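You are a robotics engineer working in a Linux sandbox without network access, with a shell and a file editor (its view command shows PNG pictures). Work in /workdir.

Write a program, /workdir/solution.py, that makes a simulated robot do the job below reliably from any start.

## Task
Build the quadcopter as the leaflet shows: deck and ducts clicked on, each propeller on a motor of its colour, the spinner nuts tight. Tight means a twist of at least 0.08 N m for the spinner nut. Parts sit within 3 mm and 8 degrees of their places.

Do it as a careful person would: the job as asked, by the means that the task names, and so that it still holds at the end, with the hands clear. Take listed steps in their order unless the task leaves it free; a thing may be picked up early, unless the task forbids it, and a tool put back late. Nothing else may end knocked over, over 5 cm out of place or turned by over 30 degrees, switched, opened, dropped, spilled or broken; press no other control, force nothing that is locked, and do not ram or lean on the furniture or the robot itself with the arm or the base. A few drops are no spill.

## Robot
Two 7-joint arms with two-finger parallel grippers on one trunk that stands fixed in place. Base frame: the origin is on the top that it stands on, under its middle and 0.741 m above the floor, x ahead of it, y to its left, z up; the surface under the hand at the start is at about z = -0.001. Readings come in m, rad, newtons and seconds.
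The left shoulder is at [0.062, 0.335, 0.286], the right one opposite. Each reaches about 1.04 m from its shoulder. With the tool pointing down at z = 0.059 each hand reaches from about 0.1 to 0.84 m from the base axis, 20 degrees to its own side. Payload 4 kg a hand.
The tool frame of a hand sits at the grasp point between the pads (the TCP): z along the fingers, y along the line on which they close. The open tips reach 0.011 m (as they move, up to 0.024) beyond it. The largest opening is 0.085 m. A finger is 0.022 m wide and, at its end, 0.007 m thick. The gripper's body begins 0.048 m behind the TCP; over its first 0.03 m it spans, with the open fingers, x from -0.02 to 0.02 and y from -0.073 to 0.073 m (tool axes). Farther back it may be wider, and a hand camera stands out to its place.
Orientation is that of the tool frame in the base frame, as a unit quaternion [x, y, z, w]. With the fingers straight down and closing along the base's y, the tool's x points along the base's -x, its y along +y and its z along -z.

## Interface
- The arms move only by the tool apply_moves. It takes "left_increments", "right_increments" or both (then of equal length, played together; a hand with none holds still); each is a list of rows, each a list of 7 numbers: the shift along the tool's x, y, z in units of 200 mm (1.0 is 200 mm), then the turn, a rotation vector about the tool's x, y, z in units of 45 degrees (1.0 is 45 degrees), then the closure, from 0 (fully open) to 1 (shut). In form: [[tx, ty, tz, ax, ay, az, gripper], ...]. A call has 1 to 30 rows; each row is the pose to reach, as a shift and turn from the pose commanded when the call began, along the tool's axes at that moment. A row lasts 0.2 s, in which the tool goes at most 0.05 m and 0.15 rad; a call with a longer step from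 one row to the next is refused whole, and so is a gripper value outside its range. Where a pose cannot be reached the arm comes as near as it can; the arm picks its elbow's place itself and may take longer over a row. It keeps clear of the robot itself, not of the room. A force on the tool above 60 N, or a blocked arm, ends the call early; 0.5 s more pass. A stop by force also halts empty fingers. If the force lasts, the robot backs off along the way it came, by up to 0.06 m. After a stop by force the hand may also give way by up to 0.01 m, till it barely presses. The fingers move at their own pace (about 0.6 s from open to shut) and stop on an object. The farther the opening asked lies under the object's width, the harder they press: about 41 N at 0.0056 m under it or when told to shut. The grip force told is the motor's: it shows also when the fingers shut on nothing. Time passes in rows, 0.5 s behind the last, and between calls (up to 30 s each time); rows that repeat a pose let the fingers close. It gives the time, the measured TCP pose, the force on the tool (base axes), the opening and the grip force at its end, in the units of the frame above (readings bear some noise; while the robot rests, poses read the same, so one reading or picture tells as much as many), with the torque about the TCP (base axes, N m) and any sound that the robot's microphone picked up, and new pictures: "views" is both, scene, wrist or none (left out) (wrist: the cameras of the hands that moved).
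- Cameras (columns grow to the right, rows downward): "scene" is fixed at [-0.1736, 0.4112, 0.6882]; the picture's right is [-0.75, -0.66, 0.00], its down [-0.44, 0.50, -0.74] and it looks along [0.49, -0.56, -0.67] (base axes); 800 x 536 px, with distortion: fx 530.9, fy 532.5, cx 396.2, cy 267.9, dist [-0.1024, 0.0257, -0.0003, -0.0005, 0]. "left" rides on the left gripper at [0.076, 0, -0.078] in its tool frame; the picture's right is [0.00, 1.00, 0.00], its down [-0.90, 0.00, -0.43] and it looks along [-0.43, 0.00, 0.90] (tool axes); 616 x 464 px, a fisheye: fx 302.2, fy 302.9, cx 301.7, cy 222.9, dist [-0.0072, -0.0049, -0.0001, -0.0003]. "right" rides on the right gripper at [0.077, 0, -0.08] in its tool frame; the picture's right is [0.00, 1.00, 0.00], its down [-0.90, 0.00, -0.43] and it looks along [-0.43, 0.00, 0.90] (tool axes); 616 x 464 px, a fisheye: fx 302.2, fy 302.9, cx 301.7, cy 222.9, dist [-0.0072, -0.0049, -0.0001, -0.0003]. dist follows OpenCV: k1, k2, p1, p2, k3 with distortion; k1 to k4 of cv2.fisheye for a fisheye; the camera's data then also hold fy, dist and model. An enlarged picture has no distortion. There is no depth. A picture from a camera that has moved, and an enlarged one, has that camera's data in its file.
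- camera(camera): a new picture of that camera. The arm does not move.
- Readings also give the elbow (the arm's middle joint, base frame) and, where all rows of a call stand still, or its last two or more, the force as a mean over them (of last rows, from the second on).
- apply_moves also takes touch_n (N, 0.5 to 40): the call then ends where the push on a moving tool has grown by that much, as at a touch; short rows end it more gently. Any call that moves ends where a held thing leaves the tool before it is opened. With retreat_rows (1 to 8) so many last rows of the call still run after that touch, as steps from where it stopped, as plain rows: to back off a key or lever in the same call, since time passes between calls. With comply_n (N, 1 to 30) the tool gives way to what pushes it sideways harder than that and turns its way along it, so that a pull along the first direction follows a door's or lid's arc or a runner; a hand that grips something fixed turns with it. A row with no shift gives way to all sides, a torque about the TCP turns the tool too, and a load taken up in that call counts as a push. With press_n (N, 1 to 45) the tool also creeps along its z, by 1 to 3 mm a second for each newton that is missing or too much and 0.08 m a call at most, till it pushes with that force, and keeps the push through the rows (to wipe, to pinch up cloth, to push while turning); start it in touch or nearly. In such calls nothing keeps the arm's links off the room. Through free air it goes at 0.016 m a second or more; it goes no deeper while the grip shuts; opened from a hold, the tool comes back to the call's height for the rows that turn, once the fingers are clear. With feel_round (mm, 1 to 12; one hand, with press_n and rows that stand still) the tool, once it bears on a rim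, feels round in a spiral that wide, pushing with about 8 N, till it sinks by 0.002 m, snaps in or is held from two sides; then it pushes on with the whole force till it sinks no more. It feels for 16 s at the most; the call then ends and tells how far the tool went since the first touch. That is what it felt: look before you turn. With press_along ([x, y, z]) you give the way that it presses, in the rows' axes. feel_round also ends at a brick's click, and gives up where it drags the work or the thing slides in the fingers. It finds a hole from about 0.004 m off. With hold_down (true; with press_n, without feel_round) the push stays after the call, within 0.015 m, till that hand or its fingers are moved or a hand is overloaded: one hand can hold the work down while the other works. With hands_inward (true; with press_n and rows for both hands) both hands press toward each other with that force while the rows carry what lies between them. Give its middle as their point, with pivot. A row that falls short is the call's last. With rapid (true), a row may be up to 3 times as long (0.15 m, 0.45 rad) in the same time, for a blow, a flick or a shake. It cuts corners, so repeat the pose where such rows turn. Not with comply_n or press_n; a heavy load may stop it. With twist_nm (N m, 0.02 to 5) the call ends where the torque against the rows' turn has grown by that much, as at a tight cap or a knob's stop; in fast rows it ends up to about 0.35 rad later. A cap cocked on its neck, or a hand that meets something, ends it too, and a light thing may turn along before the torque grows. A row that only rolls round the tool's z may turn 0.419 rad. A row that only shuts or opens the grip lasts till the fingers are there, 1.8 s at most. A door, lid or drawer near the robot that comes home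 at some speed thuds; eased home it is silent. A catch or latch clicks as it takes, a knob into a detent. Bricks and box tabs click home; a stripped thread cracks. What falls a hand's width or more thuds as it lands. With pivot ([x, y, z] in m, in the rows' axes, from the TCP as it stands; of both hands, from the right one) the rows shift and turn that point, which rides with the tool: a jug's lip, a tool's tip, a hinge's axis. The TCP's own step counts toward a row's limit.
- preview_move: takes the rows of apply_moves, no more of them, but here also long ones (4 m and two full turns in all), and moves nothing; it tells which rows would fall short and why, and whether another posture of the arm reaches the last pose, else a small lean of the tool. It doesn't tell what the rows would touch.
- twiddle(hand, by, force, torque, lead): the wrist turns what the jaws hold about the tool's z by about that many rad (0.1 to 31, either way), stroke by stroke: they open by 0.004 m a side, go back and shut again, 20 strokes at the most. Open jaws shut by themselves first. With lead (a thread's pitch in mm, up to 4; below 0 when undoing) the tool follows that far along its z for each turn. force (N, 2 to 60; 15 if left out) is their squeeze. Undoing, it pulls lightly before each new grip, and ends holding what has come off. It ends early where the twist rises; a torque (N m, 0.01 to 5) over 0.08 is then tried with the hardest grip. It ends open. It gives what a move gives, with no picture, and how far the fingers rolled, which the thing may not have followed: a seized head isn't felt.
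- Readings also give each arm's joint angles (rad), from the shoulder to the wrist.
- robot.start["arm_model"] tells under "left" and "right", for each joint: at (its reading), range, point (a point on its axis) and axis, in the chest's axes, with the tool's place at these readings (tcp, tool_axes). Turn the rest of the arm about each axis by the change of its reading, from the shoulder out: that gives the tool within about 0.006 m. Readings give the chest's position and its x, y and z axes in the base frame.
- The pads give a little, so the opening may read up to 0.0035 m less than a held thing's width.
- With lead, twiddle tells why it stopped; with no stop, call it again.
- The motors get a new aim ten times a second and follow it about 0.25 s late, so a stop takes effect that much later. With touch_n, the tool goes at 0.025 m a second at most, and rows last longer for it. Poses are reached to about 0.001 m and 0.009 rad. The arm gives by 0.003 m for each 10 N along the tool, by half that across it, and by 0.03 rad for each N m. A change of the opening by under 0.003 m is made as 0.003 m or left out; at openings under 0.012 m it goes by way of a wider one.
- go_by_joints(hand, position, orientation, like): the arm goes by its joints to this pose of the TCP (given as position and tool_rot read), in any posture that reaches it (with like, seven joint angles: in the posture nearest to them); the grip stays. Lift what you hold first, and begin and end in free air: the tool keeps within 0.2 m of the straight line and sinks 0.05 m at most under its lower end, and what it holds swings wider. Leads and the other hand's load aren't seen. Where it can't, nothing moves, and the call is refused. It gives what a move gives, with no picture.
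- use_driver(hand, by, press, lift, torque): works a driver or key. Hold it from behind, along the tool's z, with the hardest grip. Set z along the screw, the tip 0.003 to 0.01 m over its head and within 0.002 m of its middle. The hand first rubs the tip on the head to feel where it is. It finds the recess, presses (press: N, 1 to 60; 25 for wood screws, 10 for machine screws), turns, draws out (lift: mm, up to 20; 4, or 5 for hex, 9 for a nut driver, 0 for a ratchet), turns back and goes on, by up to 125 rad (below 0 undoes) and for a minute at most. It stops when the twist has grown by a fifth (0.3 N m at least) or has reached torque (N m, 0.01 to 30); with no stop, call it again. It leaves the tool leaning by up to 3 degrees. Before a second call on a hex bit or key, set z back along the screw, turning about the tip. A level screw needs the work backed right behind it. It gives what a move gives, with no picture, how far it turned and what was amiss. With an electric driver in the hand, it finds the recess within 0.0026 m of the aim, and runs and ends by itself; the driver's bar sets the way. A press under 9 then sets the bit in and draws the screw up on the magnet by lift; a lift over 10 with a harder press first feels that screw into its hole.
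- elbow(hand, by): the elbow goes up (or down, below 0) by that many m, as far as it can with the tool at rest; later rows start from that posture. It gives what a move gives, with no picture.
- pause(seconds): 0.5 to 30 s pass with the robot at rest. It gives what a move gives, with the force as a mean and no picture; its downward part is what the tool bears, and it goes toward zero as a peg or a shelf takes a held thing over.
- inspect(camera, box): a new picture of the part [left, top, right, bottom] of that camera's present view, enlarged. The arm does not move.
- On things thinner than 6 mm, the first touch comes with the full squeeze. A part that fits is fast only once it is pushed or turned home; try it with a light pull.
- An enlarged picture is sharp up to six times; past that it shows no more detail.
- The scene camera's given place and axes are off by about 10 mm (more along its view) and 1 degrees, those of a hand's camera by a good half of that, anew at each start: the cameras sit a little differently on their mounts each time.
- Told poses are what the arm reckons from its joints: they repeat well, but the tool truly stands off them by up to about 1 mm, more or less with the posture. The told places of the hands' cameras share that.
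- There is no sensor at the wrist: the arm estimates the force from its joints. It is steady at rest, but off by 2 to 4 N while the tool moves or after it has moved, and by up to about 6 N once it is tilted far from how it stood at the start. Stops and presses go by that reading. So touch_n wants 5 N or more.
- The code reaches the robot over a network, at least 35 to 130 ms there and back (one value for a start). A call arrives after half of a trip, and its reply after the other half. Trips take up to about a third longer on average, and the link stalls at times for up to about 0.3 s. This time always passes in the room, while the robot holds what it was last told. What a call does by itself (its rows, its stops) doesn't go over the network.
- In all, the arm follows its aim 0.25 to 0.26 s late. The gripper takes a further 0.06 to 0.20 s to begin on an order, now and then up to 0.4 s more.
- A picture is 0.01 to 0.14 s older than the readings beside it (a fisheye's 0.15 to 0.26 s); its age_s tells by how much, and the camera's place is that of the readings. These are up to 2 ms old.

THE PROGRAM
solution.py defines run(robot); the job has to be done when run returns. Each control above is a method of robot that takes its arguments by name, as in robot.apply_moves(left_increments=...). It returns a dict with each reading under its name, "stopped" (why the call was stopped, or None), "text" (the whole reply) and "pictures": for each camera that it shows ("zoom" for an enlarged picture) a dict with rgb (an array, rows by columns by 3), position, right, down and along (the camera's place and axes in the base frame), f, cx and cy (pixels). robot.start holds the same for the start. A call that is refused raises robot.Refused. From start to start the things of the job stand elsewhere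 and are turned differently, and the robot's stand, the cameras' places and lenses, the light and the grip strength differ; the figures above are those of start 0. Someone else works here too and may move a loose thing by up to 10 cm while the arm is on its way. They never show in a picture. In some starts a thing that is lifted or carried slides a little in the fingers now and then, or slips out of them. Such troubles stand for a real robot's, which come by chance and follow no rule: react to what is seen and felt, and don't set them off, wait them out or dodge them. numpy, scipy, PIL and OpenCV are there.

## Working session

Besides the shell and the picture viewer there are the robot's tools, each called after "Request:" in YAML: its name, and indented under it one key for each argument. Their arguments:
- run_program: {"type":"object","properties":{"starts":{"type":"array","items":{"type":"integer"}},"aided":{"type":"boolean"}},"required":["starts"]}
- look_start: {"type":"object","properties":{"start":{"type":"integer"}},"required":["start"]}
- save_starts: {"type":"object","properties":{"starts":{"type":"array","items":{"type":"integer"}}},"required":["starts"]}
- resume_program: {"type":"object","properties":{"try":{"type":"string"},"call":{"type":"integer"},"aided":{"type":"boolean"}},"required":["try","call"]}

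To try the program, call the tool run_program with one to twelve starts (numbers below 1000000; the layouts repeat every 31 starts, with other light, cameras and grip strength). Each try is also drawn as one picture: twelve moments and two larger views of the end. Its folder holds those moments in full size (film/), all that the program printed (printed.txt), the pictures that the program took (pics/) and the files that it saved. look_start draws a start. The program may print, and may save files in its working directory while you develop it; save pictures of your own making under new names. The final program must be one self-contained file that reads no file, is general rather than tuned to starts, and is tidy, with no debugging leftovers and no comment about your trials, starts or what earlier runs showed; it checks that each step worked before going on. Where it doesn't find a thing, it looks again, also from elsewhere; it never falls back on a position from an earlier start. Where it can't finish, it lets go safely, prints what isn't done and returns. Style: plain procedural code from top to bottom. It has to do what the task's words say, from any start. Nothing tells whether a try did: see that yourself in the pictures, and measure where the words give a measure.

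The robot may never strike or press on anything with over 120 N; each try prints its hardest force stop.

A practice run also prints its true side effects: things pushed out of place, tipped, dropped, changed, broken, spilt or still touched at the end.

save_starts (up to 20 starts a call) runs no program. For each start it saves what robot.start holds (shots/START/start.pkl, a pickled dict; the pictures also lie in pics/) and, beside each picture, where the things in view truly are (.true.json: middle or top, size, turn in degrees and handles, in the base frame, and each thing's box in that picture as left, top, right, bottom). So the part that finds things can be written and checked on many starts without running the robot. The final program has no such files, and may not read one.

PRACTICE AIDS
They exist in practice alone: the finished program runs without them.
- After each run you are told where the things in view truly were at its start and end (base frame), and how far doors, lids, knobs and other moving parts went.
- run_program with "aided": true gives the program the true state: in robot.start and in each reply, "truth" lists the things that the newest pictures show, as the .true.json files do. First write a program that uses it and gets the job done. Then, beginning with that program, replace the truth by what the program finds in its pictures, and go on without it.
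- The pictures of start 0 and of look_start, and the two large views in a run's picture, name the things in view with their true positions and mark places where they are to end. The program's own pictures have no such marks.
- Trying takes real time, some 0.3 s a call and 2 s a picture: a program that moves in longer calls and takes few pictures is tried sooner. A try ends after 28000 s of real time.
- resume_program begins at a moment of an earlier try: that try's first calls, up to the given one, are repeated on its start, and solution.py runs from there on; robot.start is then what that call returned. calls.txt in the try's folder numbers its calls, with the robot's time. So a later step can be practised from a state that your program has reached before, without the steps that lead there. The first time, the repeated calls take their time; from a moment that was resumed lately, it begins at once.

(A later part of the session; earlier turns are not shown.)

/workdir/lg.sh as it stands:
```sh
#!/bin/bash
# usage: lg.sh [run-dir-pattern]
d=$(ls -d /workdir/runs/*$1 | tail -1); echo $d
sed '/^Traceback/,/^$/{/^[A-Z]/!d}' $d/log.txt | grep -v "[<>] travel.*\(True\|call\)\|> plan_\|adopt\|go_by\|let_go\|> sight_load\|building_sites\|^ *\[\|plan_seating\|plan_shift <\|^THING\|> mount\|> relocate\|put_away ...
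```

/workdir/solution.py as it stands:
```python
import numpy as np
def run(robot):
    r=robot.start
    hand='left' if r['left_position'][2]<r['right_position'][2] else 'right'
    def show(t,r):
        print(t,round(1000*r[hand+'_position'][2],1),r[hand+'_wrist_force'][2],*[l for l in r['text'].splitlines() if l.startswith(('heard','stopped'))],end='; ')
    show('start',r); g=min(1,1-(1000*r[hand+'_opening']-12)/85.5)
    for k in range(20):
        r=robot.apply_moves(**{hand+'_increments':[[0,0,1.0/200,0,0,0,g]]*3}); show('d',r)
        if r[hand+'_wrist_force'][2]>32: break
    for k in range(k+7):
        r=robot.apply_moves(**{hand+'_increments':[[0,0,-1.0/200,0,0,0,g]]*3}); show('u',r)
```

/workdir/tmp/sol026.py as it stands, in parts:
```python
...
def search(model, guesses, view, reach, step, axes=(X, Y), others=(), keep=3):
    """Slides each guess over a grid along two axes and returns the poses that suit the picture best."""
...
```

```bash
cd /workdir && python3 - <<'E'
import glob,re,numpy as np
D={}
for f in glob.glob('runs/026*/log.txt'):
    for l in open(f):
        m=re.search(r'SEAT (\w+) (\S+) \[ *(\S+) +(\S+) +(\S+?) *\] yaw (\S+) tilt (\S+)',l)
        if m: D.setdefault(m[1],[]).append([float(m[k]) for k in range(3,8)])
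np.set_printoptions(precision=1,suppress=True)
for k,v in D.items(): v=np.array(v); print(k,len(v),v.min(0),v.mean(0),v.max(0))
E
./lg.sh 026_start31 | sed -n '/pick <camera/,/mount True/p' | grep -v "sight_load" | head -60 | cut -c1-230 | sed "s/'press_along.*\]} pos/ pos/"
```

```text
board 12 [-0.7 -0.6 -0.1 -0.1  0.1] [-0.1 -0.  -0.   0.1  0.6] [0.7 0.5 0.  0.3 2.5]
camera 12 [-0.4 -0.5 -0.  -0.8  0.3] [ 0.1 -0.1  0.  -0.2  0.6] [0.7 0.3 0.  0.2 0.7]
deck 24 [-0.3 -0.3 -0.1 -0.2  0. ] [0.  0.  0.7 0.  0.1] [0.9 0.3 1.5 0.4 0.2]
battery 12 [-0.3 -0.8 -0.  -0.6  0.1] [ 0.3 -0.1  0.   0.   0.5] [2.  0.8 0.  0.3 1.6]
duct 96 [-0.8 -1.5 -0.5 -1.6  0. ] [-0.1 -0.   0.6 -0.1  0.1] [1.4 0.7 1.4 0.7 0.4]
orange 22 [-0.4 -0.2 -0.  -0.6  0.3] [-0.   0.1  0.   0.   0.5] [0.5 0.6 0.  1.  1.1]
green 23 [-0.6 -0.5 -0.  -0.5  0.1] [-0.1  0.1  0.   0.   0.4] [0.5 0.7 0.  1.  0.6]
nut 40 [-0.4 -0.5  0.  -0.1  0. ] [-0.  -0.   0.8 -0.   0.1] [0.4 0.3 1.4 0.1 0.2]
 > pick <camera loose [ 466.89 -414.46 -4.51] yaw -9.9 tilt 0.0> <plan right w19 o35 cost 5.21 hold [ 0. 0.27 37.23] yaw 90.0 tilt 170.0 target [ 0. -51.3 12.3] yaw 0.0 tilt 0.0> [call 109 t 210.6]
 SWING left delta [-1.38 -0.67 -0. -0.02 0. 0.37 -0.06] max 1.38 time 7.2 joint err 0.112 pose err [0.63 0. ]
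 fit 59 camera e0.95 c1.00 ok [ 467.61 -415.88 -4.55] yaw -11.5 tilt 0.0 moved [ 0.72 -1.42 -0.06]
 fit 60 camera e0.95 c1.00 ok [ 467.73 -415.56 -4.51] yaw -11.2 tilt 0.0 moved [ 0.12 0.31 -0.03]
 #117 {'touch_n': 7} pos [ 467.6 -415.3 33.1] F [0.6, 0.3, -0.2] open 0.0347 0.0 []
 < pick True (14.1s)
 > insert right [ 0. -51.3 12.3] yaw 0.0 tilt 0.0 [call 119 t 233.9]
 fit 61 camera e0.97 c0.50 ok [279.83 -85.62 71.69] yaw 177.3 tilt 0.4 moved [0. 0.42 0.25]
 fit 62 frame e0.86 c0.95 ok [ 280.74 -138.04 -4.11] yaw 176.8 tilt 0.2 moved [-0.38 0.43 0.37]
 fit 63 camera e0.97 c0.54 ok [282.98 -87.16 21.33] yaw 176.9 tilt 0.3 moved [ 0.03 -0.14 0.11]
 fit 64 frame e0.86 c0.89 ok [ 280.58 -137.99 -3.95] yaw 176.8 tilt 0.2 moved [-0.16 0.05 0.54]
 #128 {'touch_n': 12} pos [283.5 -87.5 44.9] F [0.6, 1.0, 1.8] open 0.0189 45.4 []
 fit 65 frame e0.84 c0.90 ok [ 280.49 -138.66 -4.11] yaw 176.8 tilt 0.2 moved [-0.09 -0.67 0.38]
 fit 66 camera e0.75 c1.00 ok [283.24 -87.41 11. ] yaw 177.0 tilt 21.2 moved [ 0.03 -0.44 -0.33]
 #131 {'press_n': 12, 'feel_round': 2.0,  pos [282.6 -87.7 45.2] F [6.7, -2.9, 6.3] open 0.0189 44.4 ['the right tool went since the first touch: [-0.0
 fit 67 frame e0.84 c0.92 ok [ 280.09 -138.92 -4.1 ] yaw 176.5 tilt 0.2 moved [-0.4 -0.25 0.39]
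 fit 68 camera e0.76 c1.00 ok [282.58 -87.65 11.08] yaw 176.2 tilt 21.2 moved [-0.09 0.04 0.01]
 #134 {'press_n': 20, 'feel_round': 3.3333333333333335,  pos [279.3 -87.7 44.6] F [4.6, -3.2, 7.5] open 0.0189 44.6 ['the right tool went since the fir
 fit 69 frame e0.84 c0.91 ok [ 276.32 -139.74 -4.02] yaw 176.4 tilt 0.2 moved [-0.17 0.38 0.46]
 fit 70 camera e0.73 c1.00 ok [279.16 -87.55 10.85] yaw 175.0 tilt 21.4 moved [0.03 0.22 0.1 ]
 < insert False (81.9s)
 > look_round <frame loose [ 276.32 -139.74 -4.02] yaw 176.4 tilt 0.2> [call 137 t 293.6]
 > insert right [ 0. -51.3 12.3] yaw 0.0 tilt 0.0 [call 137 t 293.6]
 < travel False (0.0s)
 < insert False (0.0s)
 > look_round <frame loose [ 276.32 -139.74 -4.02] yaw 176.4 tilt 0.2> [call 137 t 293.6]
 > insert right [ 0. -51.3 12.3] yaw 0.0 tilt 0.0 [call 137 t 293.6]
 < travel False (0.0s)
 < insert False (0.0s)
 > look_round <frame loose [ 276.32 -139.74 -4.02] yaw 176.4 tilt 0.2> [call 137 t 293.6]
 > set_down right [325. 50. -4.72] yaw -35.0 tilt 0.0 [call 138 t 295.4]
 fit 71 camera e0.96 c0.79 ok [324. 48.77 28.38] yaw -34.5 tilt 20.7 moved [-1.13 -1.21 -0.47]
 #143 {'touch_n': 8} pos [325.4 51. 38.9] F [0.6, -0.5, 0.9] open 0.0189 45.0 []
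 #144 {'touch_n': 7} pos [325.5 50.7 32.6] F [0.3, -0.1, 0.7] open 0.0189 44.6 []
 fit 72 camera e0.92 c0.93 ok [325.05 49.82 -4.73] yaw -35.1 tilt 0.0 moved [ 0.05 -0.18 -0.24]
 < set_down True (19.7s)
< mount False (118.0s)
==== ADVANCE ['board', 'camera'] call 147
 > pick <board loose [ 463.1 -152.38 -4.59] yaw 28.9 tilt 0.0> <plan left w21.6 o37.6 cost 2.13 hold [ 0. -0. 29.49] yaw -90.0 tilt 180.0 target [ 0. 4. 16.2] yaw 180.0 tilt 0.0> [call 147 t 313.6]
 fit 73 board e0.77 c0.44 ok [ 466.2 -153.22 -5.23] yaw 28.8 tilt 0.1 moved [-0.5 0.37 -0.27]
 fit 74 board e0.84 c0.48 ok [ 465.49 -154.14 -4.93] yaw 28.7 tilt 0.0 moved [-0.71 -0.92 0.03]
 #155 {'touch_n': 7} pos [ 465.1 -154.3 24.7] F [0.3, -0.2, 0.0] open 0.0372 0.1 []
 < pick True (15.6s)
 > insert left [ 0. 4. 16.2] yaw 180.0 tilt 0.0 [call 157 t 332.8]
 fit 75 board e0.86 c0.61 ok [ 276. -143.34 72.01] yaw -3.1 tilt 0.8 moved [-0.07 -0.09 -0.07]
 fit 76 frame e0.81 c0.93 ok [ 274.35 -138.79 -4.84] yaw 176.9 tilt 0.1 moved [ 0.43 -0.25 0.12]
 fit 77 board e0.83 c0.74 ok [ 274.76 -142.91 23.21] yaw -3.2 tilt 0.0 moved [ 0. -0.04 -0.04]
 fit 78 frame e0.81 c0.94 ok [ 274.14 -138.73 -5. ] yaw 176.9 tilt 0.0 moved [-0.21 0.06 -0.04]
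 #166 {'touch_n': 12} pos [ 273.9 -143.3 40.6] F [0.0, 0.0, 1.3] open 0.022 44.3 []
 fit 79 frame e0.82 c0.94 ok [ 274.1 -138.96 -4.67] yaw 176.9 tilt 0.0 moved [-0.04 -0.23 0.29]
 fit 80 board e0.81 c0.51 ok [ 273.72 -143.12 11.08] yaw -3.1 tilt 0.1 moved [ 0. -0.03 0.04]
 < insert True (17.2s)
 fit 81 frame e0.78 c0.91 ok [ 274.1 -138.67 -5.15] yaw 176.9 tilt 0.0 moved [-0. 0.29 -0.19]
 fit 82 board e0.88 c0.34 ok [ 273.68 -143.09 11.01] yaw -3.1 tilt 2.5 moved [-0.19 -0.42 -0.04]
 SEAT board 0.4662710328589598 [-0.17 -0.43 -0.04] yaw 0.1 tilt 2.5
 < make_fast True (5.1s)
< mount True (37.8s)
 > pick <camera loose [325.05 49.82 -4.73] yaw -35.1 tilt 0.0> <plan left w19 o35 cost 1.13 hold [ 0. -0. 35.6] yaw 90.0 tilt 180.0 target [ 0. -51.3 12.3] yaw 0.0 tilt 0.0> [call 172 t 347.3]
 fit 83 camera e0.93 c0.96 ok [325.26 49.54 -4.95] yaw -35.5 tilt 0.0 moved [ 0.21 -0.28 0.01]
 fit 84 camera e0.94 c0.93 ok [324.99 50.08 -5.11] yaw -35.3 tilt 0.0 moved [-0.28 0.54 -0.15]
```

```bash
cd /workdir && for s in 31 32 34 42 44; do ./lg.sh 026_start$s | grep -v sight_load | grep -B3 -A2 "press_n': 12, 'feel" | sed "s/'press_along.*\]} pos/ pos/; s/the [a-z]* tool went since the first touch//" | grep -v "fit [0-9]* frame" | cut -c1-170; done | tail -32;  ./lg.sh 026_start42 | grep -n "" | sed -n '/> pick <nut.*tilt 0.0> <plan/,$p' | grep -v "recognise.*False\|SWING" | cut -c1-130 | awk '/NO/{n++; if(n>6) next} {print}' | head -70
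```

```text
 fit 68 camera e0.76 c1.00 ok [282.58 -87.65 11.08] yaw 176.2 tilt 21.2 moved [-0.09 0.04 0.01]
--
 #192 {'touch_n': 12} pos [277.5 -87.4 48.9] F [0.1, -0.2, 0.2] open 0.0189 45.1 STOP ["stopped in row 11 (left hand): touch
 fit 90 camera e0.93 c0.75 ok [277.49 -87.2 13.77] yaw 176.8 tilt 0.3 moved [-0. -0.06 0.04]
 #195 {'press_n': 12, 'feel_round': 2.0,  pos [276.5 -88.2 42.2] F [2.6, 1.1, 6.6] open 0.0189 45.0 [': [-0.0007, -0.0003, 0.0]']
 fit 92 camera e0.80 c0.77 ok [276.54 -88.12 7.05] yaw 176.8 tilt 0.3 moved [0.06 0.15 0.01]
 #233 {'touch_n': 12} pos [ 314.1 -174.3 66.6] F [-0.4, 0.7, -0.3] open 0.0369 44.8 STOP ["stopped in row 9 (left hand): touch
 fit 102 deck e0.82 c1.00 ok [ 314.42 -174.26 39.46] yaw 78.9 tilt 0.1 moved [ 0. -0.01 0.02]
 #236 {'press_n': 12, 'feel_round': 2.0,  pos [ 313.9 -173.5 63. ] F [1.1, -0.4, 5.5] open 0.0369 44.9 [': [-0.0002, 0.0008, -0.0039]']
 fit 104 deck e0.81 c1.00 ok [ 313.99 -173.43 35.62] yaw 79.2 tilt 0.1 moved [-0.01 -0.01 0.02]
 #177 {'touch_n': 12} pos [313.2 -58.1 47.6] F [-0.1, -0.8, 1.1] open 0.0189 41.8 STOP ["stopped in row 9 (right hand): touch
 fit 81 camera e0.95 c0.80 ok [313.43 -57.88 12.06] yaw -68.8 tilt 0.2 moved [0.04 0.02 0.04]
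 #180 {'press_n': 12, 'feel_round': 2.0,  pos [310.7 -61.3 39.6] F [-0.9, -0.5, 0.8] open 0.0189 42.0 STOP [': [-0.0026, -0.0034, -0.008]', 'stopped in row 2 (right hand)
 fit 83 camera e0.81 c0.88 ok [310.75 -61.15 4.27] yaw -68.8 tilt 0.2 moved [-0.02 -0.03 0.02]
--
 #251 {'touch_n': 12} pos [363.2 -41.5 60.9] F [-1.5, -2.3, 0.8] open 0.0368 41.6 STOP ["stopped in row 9 (left hand): touch
 fit 107 deck e0.81 c1.00 ok [363.1 -41.51 32.41] yaw -68.8 tilt 0.1 moved [-0. -0. 0.01]
 #254 {'press_n': 12, 'feel_round': 2.0,  pos [363.4 -41.6 57.1] F [-2.7, 0.1, 7.0] open 0.0368 41.7 [': [-0.0004, 0.0004, 0.0]']
 fit 109 deck e0.79 c1.00 ok [362.72 -41.72 28.78] yaw -68.6 tilt 0.3 moved [-0. 0.02 0.04]
 #379 {'touch_n': 12} pos [ 328.3 -219.1 41.1] F [-0.1, 0.5, -1.8] open 0.0048 39.8 STOP ["stopped in row 17 (left hand): touch
 fit 138 duct e0.77 c0.65 ok [ 369.36 -217.07 11.49] yaw 47.8 tilt 0.7 moved [0.07 0.12 0.2 ]
 #382 {'press_n': 12, 'feel_round': 2.0,  pos [ 327.7 -219.6 31.7] F [3.2, 0.0, 6.6] open 0.0048 40.5 [': [-0.0006, 0.001, -0.0004]']
 fit 140 duct e0.75 c0.56 ok [ 369.24 -218.65 2.41] yaw 46.1 tilt 1.0 moved [ 0.05 -0.06 0.23]
 #117 {'touch_n': 12} pos [359.4 -63.1 44.6] F [-0.4, 0.0, 1.0] open 0.0189 41.6 STOP ["stopped in row 11 (right hand): touch
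 fit 60 camera e0.96 c0.90 ok [360.07 -63.19 8.32] yaw -81.1 tilt 0.2 moved [-0.02 -0. 0.04]
 #120 {'press_n': 12, 'feel_round': 2.0,  pos [359.7 -63.4 37.8] F [2.9, 1.1, 9.4] open 0.0189 41.8 [': [-0.0004, -0.0001, 0.0]']
 fit 62 camera e0.89 c0.96 ok [360.3 -63.2 1.81] yaw -81.7 tilt 0.3 moved [-0.22 0.01 -0.05]
--
 #524 {'touch_n': 12} pos [ 374. -129.6 57.5] F [-0.1, 0.1, 1.4] open 0.0134 42.0 STOP ["stopped in row 12 (right hand): touch
 fit 198 green e0.83 c1.00 ok [ 374.44 -129.55 31.85] yaw -171.2 tilt 0.1 moved [-0. -0.01 -0.01]
 #527 {'press_n': 12, 'feel_round': 2.0,  pos [ 375. -128.7 43. ] F [-0.2, 0.0, 3.4] open 0.0141 41.7 STOP [': [0.0009, 0.0009, -0.0145]', 'stopped in row 2 (right hand):
 fit 200 green e0.80 c0.83 ok [ 375.12 -128.63 17.17] yaw -171.0 tilt 0.5 moved [-0.11 -0.01 0.03]
612: > pick <nut loose [360.95 -82.52 -10.8 ] yaw -141.7 tilt 0.0> <plan right w16.3 o32.3 cost 3.28 hold [ 0. 0. 27.88] yaw -180.
613: fit 233 nut e0.00 c0.00 NO [354.19 -82.26 -9.32] yaw -120.2 tilt 0.0 moved [ 0.44 0.26 -0. ]
614: fit 234 nut e0.02 c0.00 NO [ 371.2 -116.59 -1.17] yaw 127.7 tilt 90.0 moved [ 1.16 1.55 -0. ]
616: < pick False (13.2s)
617:< mount False (13.2s)
618:==== ADVANCE ['nut', 'nut', 'nut', 'nut'] call 669
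619:> find_lost [call 669 t 1142.5]
620: > look_round <nut lost [360.95 -82.52 -10.8 ] yaw -141.7 tilt 0.0> [call 669 t 1142.5]
621: > look_at [360.95 -82.51 -10. ] 230 -1.799999999999998 [call 669 t 1142.5]
622: fit 235 nut e0.83 c1.00 ok [386.24 -8.11 -9.31] yaw 20.6 tilt 0.0 moved [-0.51 1.56 0.01]
623: recognise right nut [386.57 -3.71 -1.17] True 0.6s
624: > sweep 0.20000000000000195 False [call 673 t 1150.5]
625: > look_at [386.24 -8.11 -10. ] 130 [call 673 t 1150.5]
626: fit 236 nut e0.62 c1.00 NO [385.61 -8.05 -9.3 ] yaw 20.6 tilt 0.0 moved [-1.09 -0.11 0.01]
628: fit 237 nut e0.63 c0.80 NO [224.38 109.16 -1.17] yaw 153.0 tilt 90.0 moved [-0.14 -0.85 -0.01]
630: > look_at [ 536.17 -679.2 -10. ] 130 [call 678 t 1160.3]
631: > look_at [ 536.17 -679.2 -10. ] 220 [call 678 t 1160.3]
633: fit 238 nut e0.73 c1.00 ok [ 524.99 -679.19 -1.16] yaw -0.7 tilt 90.0 moved [-0.11 0.55 0. ]
634: recognise right nut [ 533.4 -679.74 -1.17] True 0.6s
635: > look_at [ 535.69 -679.32 -10. ] 130 [call 683 t 1171.2]
636: > look_at [ 535.69 -679.32 -10. ] 220 [call 683 t 1171.2]
637: fit 239 nut e0.73 c1.00 ok [ 525.3 -679.02 -1.16] yaw -0.5 tilt 90.0 moved [0.22 0.72 0. ]
638: recognise right nut [ 533.38 -679.74 -1.17] True 0.6s
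639: > look_at [ 536. -679.12 -10. ] 130 [call 687 t 1174.2]
640: > look_at [ 536. -679.12 -10. ] 220 [call 687 t 1174.2]
641: fit 240 nut e0.74 c1.00 ok [ 525.37 -679.03 -1.16] yaw -0.6 tilt 90.0 moved [0.22 0.28 0.01]
642: recognise right nut [ 533.45 -679.31 -1.17] True 0.7s
643: > look_at [ 31.15 -540.58 -10. ] 310 0.20000000000000195 [call 691 t 1177.2]
644: fit 241 nut e0.27 c1.00 NO [ 108.36 -357.95 -9.32] yaw 20.6 tilt 0.0 moved [-0.58 -1.73 -0. ]
646: fit 242 nut e0.78 c0.80 ok [ 349.06 -324.07 3.35] yaw 116.8 tilt 117.0 moved [0.51 0.65 0. ]
647: recognise right nut [ 338.52 -325.83 -1.17] True 1.6s
648: > look_at [ 536.07 -679.14 -10. ] 130 [call 697 t 1187.7]
649: > look_at [ 536.07 -679.14 -10. ] 220 [call 697 t 1187.7]
650: fit 243 nut e0.75 c1.00 ok [ 525.2 -679.24 -1.16] yaw -0.4 tilt 90.0 moved [-0.54 -0.07 0.01]
651: recognise right nut [ 532.85 -680.37 -1.17] True 0.6s
652: > look_at [ 344.76 -315.56 -10. ] 130 [call 702 t 1203.9]
653: > look_at [ 535.9 -679.32 -10. ] 130 [call 705 t 1212.8]
654: > look_at [ 535.9 -679.32 -10. ] 220 [call 705 t 1212.8]
655: fit 244 nut e0.75 c1.00 ok [ 525.29 -679.18 -1.17] yaw -0.4 tilt 90.0 moved [ 0.19 0.59 -0. ]
656: recognise right nut [ 533.4 -679.77 -1.17] True 0.6s
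657: > look_at [ 535.99 -679.26 -10. ] 130 [call 709 t 1221.0]
658: > look_at [ 535.99 -679.26 -10. ] 220 [call 709 t 1221.0]
659: fit 245 nut e0.75 c1.00 ok [ 525.42 -679.28 -1.16] yaw -0.2 tilt 90.0 moved [-0.34 -0.07 0.01]
660: recognise right nut [ 532.87 -680.41 -1.17] True 0.6s
661: > look_at [ 437.83 -580.01 -10. ] 310 0.20000000000000195 [call 713 t 1224.1]
662: > look_at [ 536.12 -679.32 -10. ] 130 [call 716 t 1233.0]
663: > look_at [ 536.12 -679.32 -10. ] 220 [call 716 t 1233.0]
664: fit 246 nut e0.77 c1.00 ok [ 525.15 -679.12 -1.17] yaw -0.3 tilt 90.0 moved [-0.08 0.66 -0.01]
665: recognise right nut [ 533.53 -679.77 -1.17] True 0.6s
666: > look_at [ 535.85 -679.17 -10. ] 130 [call 720 t 1241.2]
667: > look_at [ 535.85 -679.17 -10. ] 220 [call 720 t 1241.2]
668: fit 247 nut e0.77 c1.00 ok [ 525.14 -679.11 -1.16] yaw -0.7 tilt 90.0 moved [-0.02 0.23 0. ]
669: recognise right nut [ 533.46 -679.34 -1.17] True 0.6s
670: > look_at [ 535.84 -679.24 -10. ] 130 [call 724 t 1244.3]
671: > look_at [ 535.84 -679.24 -10. ] 220 [call 724 t 1244.3]
672: fit 248 nut e0.76 c1.00 ok [ 525.17 -679.11 -1.16] yaw -0.4 tilt 90.0 moved [-0.06 0.66 0. ]
673: recognise right nut [ 533.53 -679.77 -1.17] True 0.6s
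674: > look_at [ 458.91 -361.02 -10. ] 310 0.20000000000000195 [call 728 t 1247.5]
675: > look_at [ 535.87 -679.19 -10. ] 130 [call 731 t 1256.4]
676: > look_at [ 535.87 -679.19 -10. ] 220 [call 731 t 1256.4]
677: fit 249 nut e0.74 c1.00 ok [ 525.26 -679.14 -1.17] yaw -0.1 tilt 90.0 moved [-1.85 3.19 -0. ]
678: recognise right nut [ 533.52 -679.76 -1.17] True 0.6s
679: > look_at [ 535.96 -679.15 -10. ] 130 [call 735 t 1264.8]
680: > look_at [ 535.96 -679.15 -10. ] 220 [call 735 t 1264.8]
681: fit 250 nut e0.76 c1.00 ok [ 525.14 -679.04 -1.16] yaw -0.8 tilt 90.0 moved [-0.01 0.29 0. ]
682: recognise right nut [ 533.44 -679.33 -1.17] True 0.7s
683: > look_at [ 535.84 -679.18 -10. ] 130 [call 739 t 1268.1]
684: > look_at [ 535.84 -679.18 -10. ] 220 [call 739 t 1268.1]
685: fit 251 nut e0.76 c1.00 ok [ 525.15 -679.05 -1.16] yaw -0.7 tilt 90.0 moved [0. 0.28 0.01]
686: recognise right nut [ 533.44 -679.33 -1.17] True 0.7s
```

```bash
cd /workdir && ls && wc -l src/* && cat build.py ed.py
```

```text
ba.py
brief.py
build.py
dev
dev0.py
dry.py
dryall.sh
ed.py
geo.py
geo_frame.py
geo_parts.py
lg.sh
lib0.py
montage.py
off.py
pics
runs
shots
solution.py
src
src_bak5
start0
stats.py
sv.py
tmp
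why.py
worlds.txt
    77 src/a_head.py
   131 src/b_shapes.py
   201 src/c_parts.py
   165 src/d_vision.py
   441 src/e_arms.py
   205 src/f_measure.py
   332 src/g_survey.py
   197 src/h_plan.py
   191 src/i_work.py
   178 src/j_main.py
  2118 total
import sys,glob
s=''.join(open(f).read() for f in sorted(glob.glob('/workdir/src/*.py')))
for d in sys.argv[1:]: s+='\n\n'+open(f'/workdir/dev/{d}.py').read()
open('/workdir/solution.py','w').write(s)
compile(s,'solution.py','exec');print(len(s.splitlines()),'lines')
def sub(f, *pairs):
    p='/workdir/src/'+f+'.py' if '/' not in f else '/workdir/'+f; s=open(p).read()
    for a,b in zip(pairs[::2],pairs[1::2]):
        assert s.count(a)==1,(f,s.count(a),a)
        s=s.replace(a,b)
    open(p,'w').write(s)
def fn(f, name, text):
    import re
    p='/workdir/src/'+f+'.py'; s=open(p).read()
    a=s.index('def '+name+'('); m=re.search(r'\n\n\n(?=\S)',s[a:]); b=a+m.start() if m else len(s.rstrip('\n'))
    s=s[:a]+text.strip('\n')+s[b:] if text else s[:a].rstrip('\n')+s[b:]
    open(p,'w').write(s)
```

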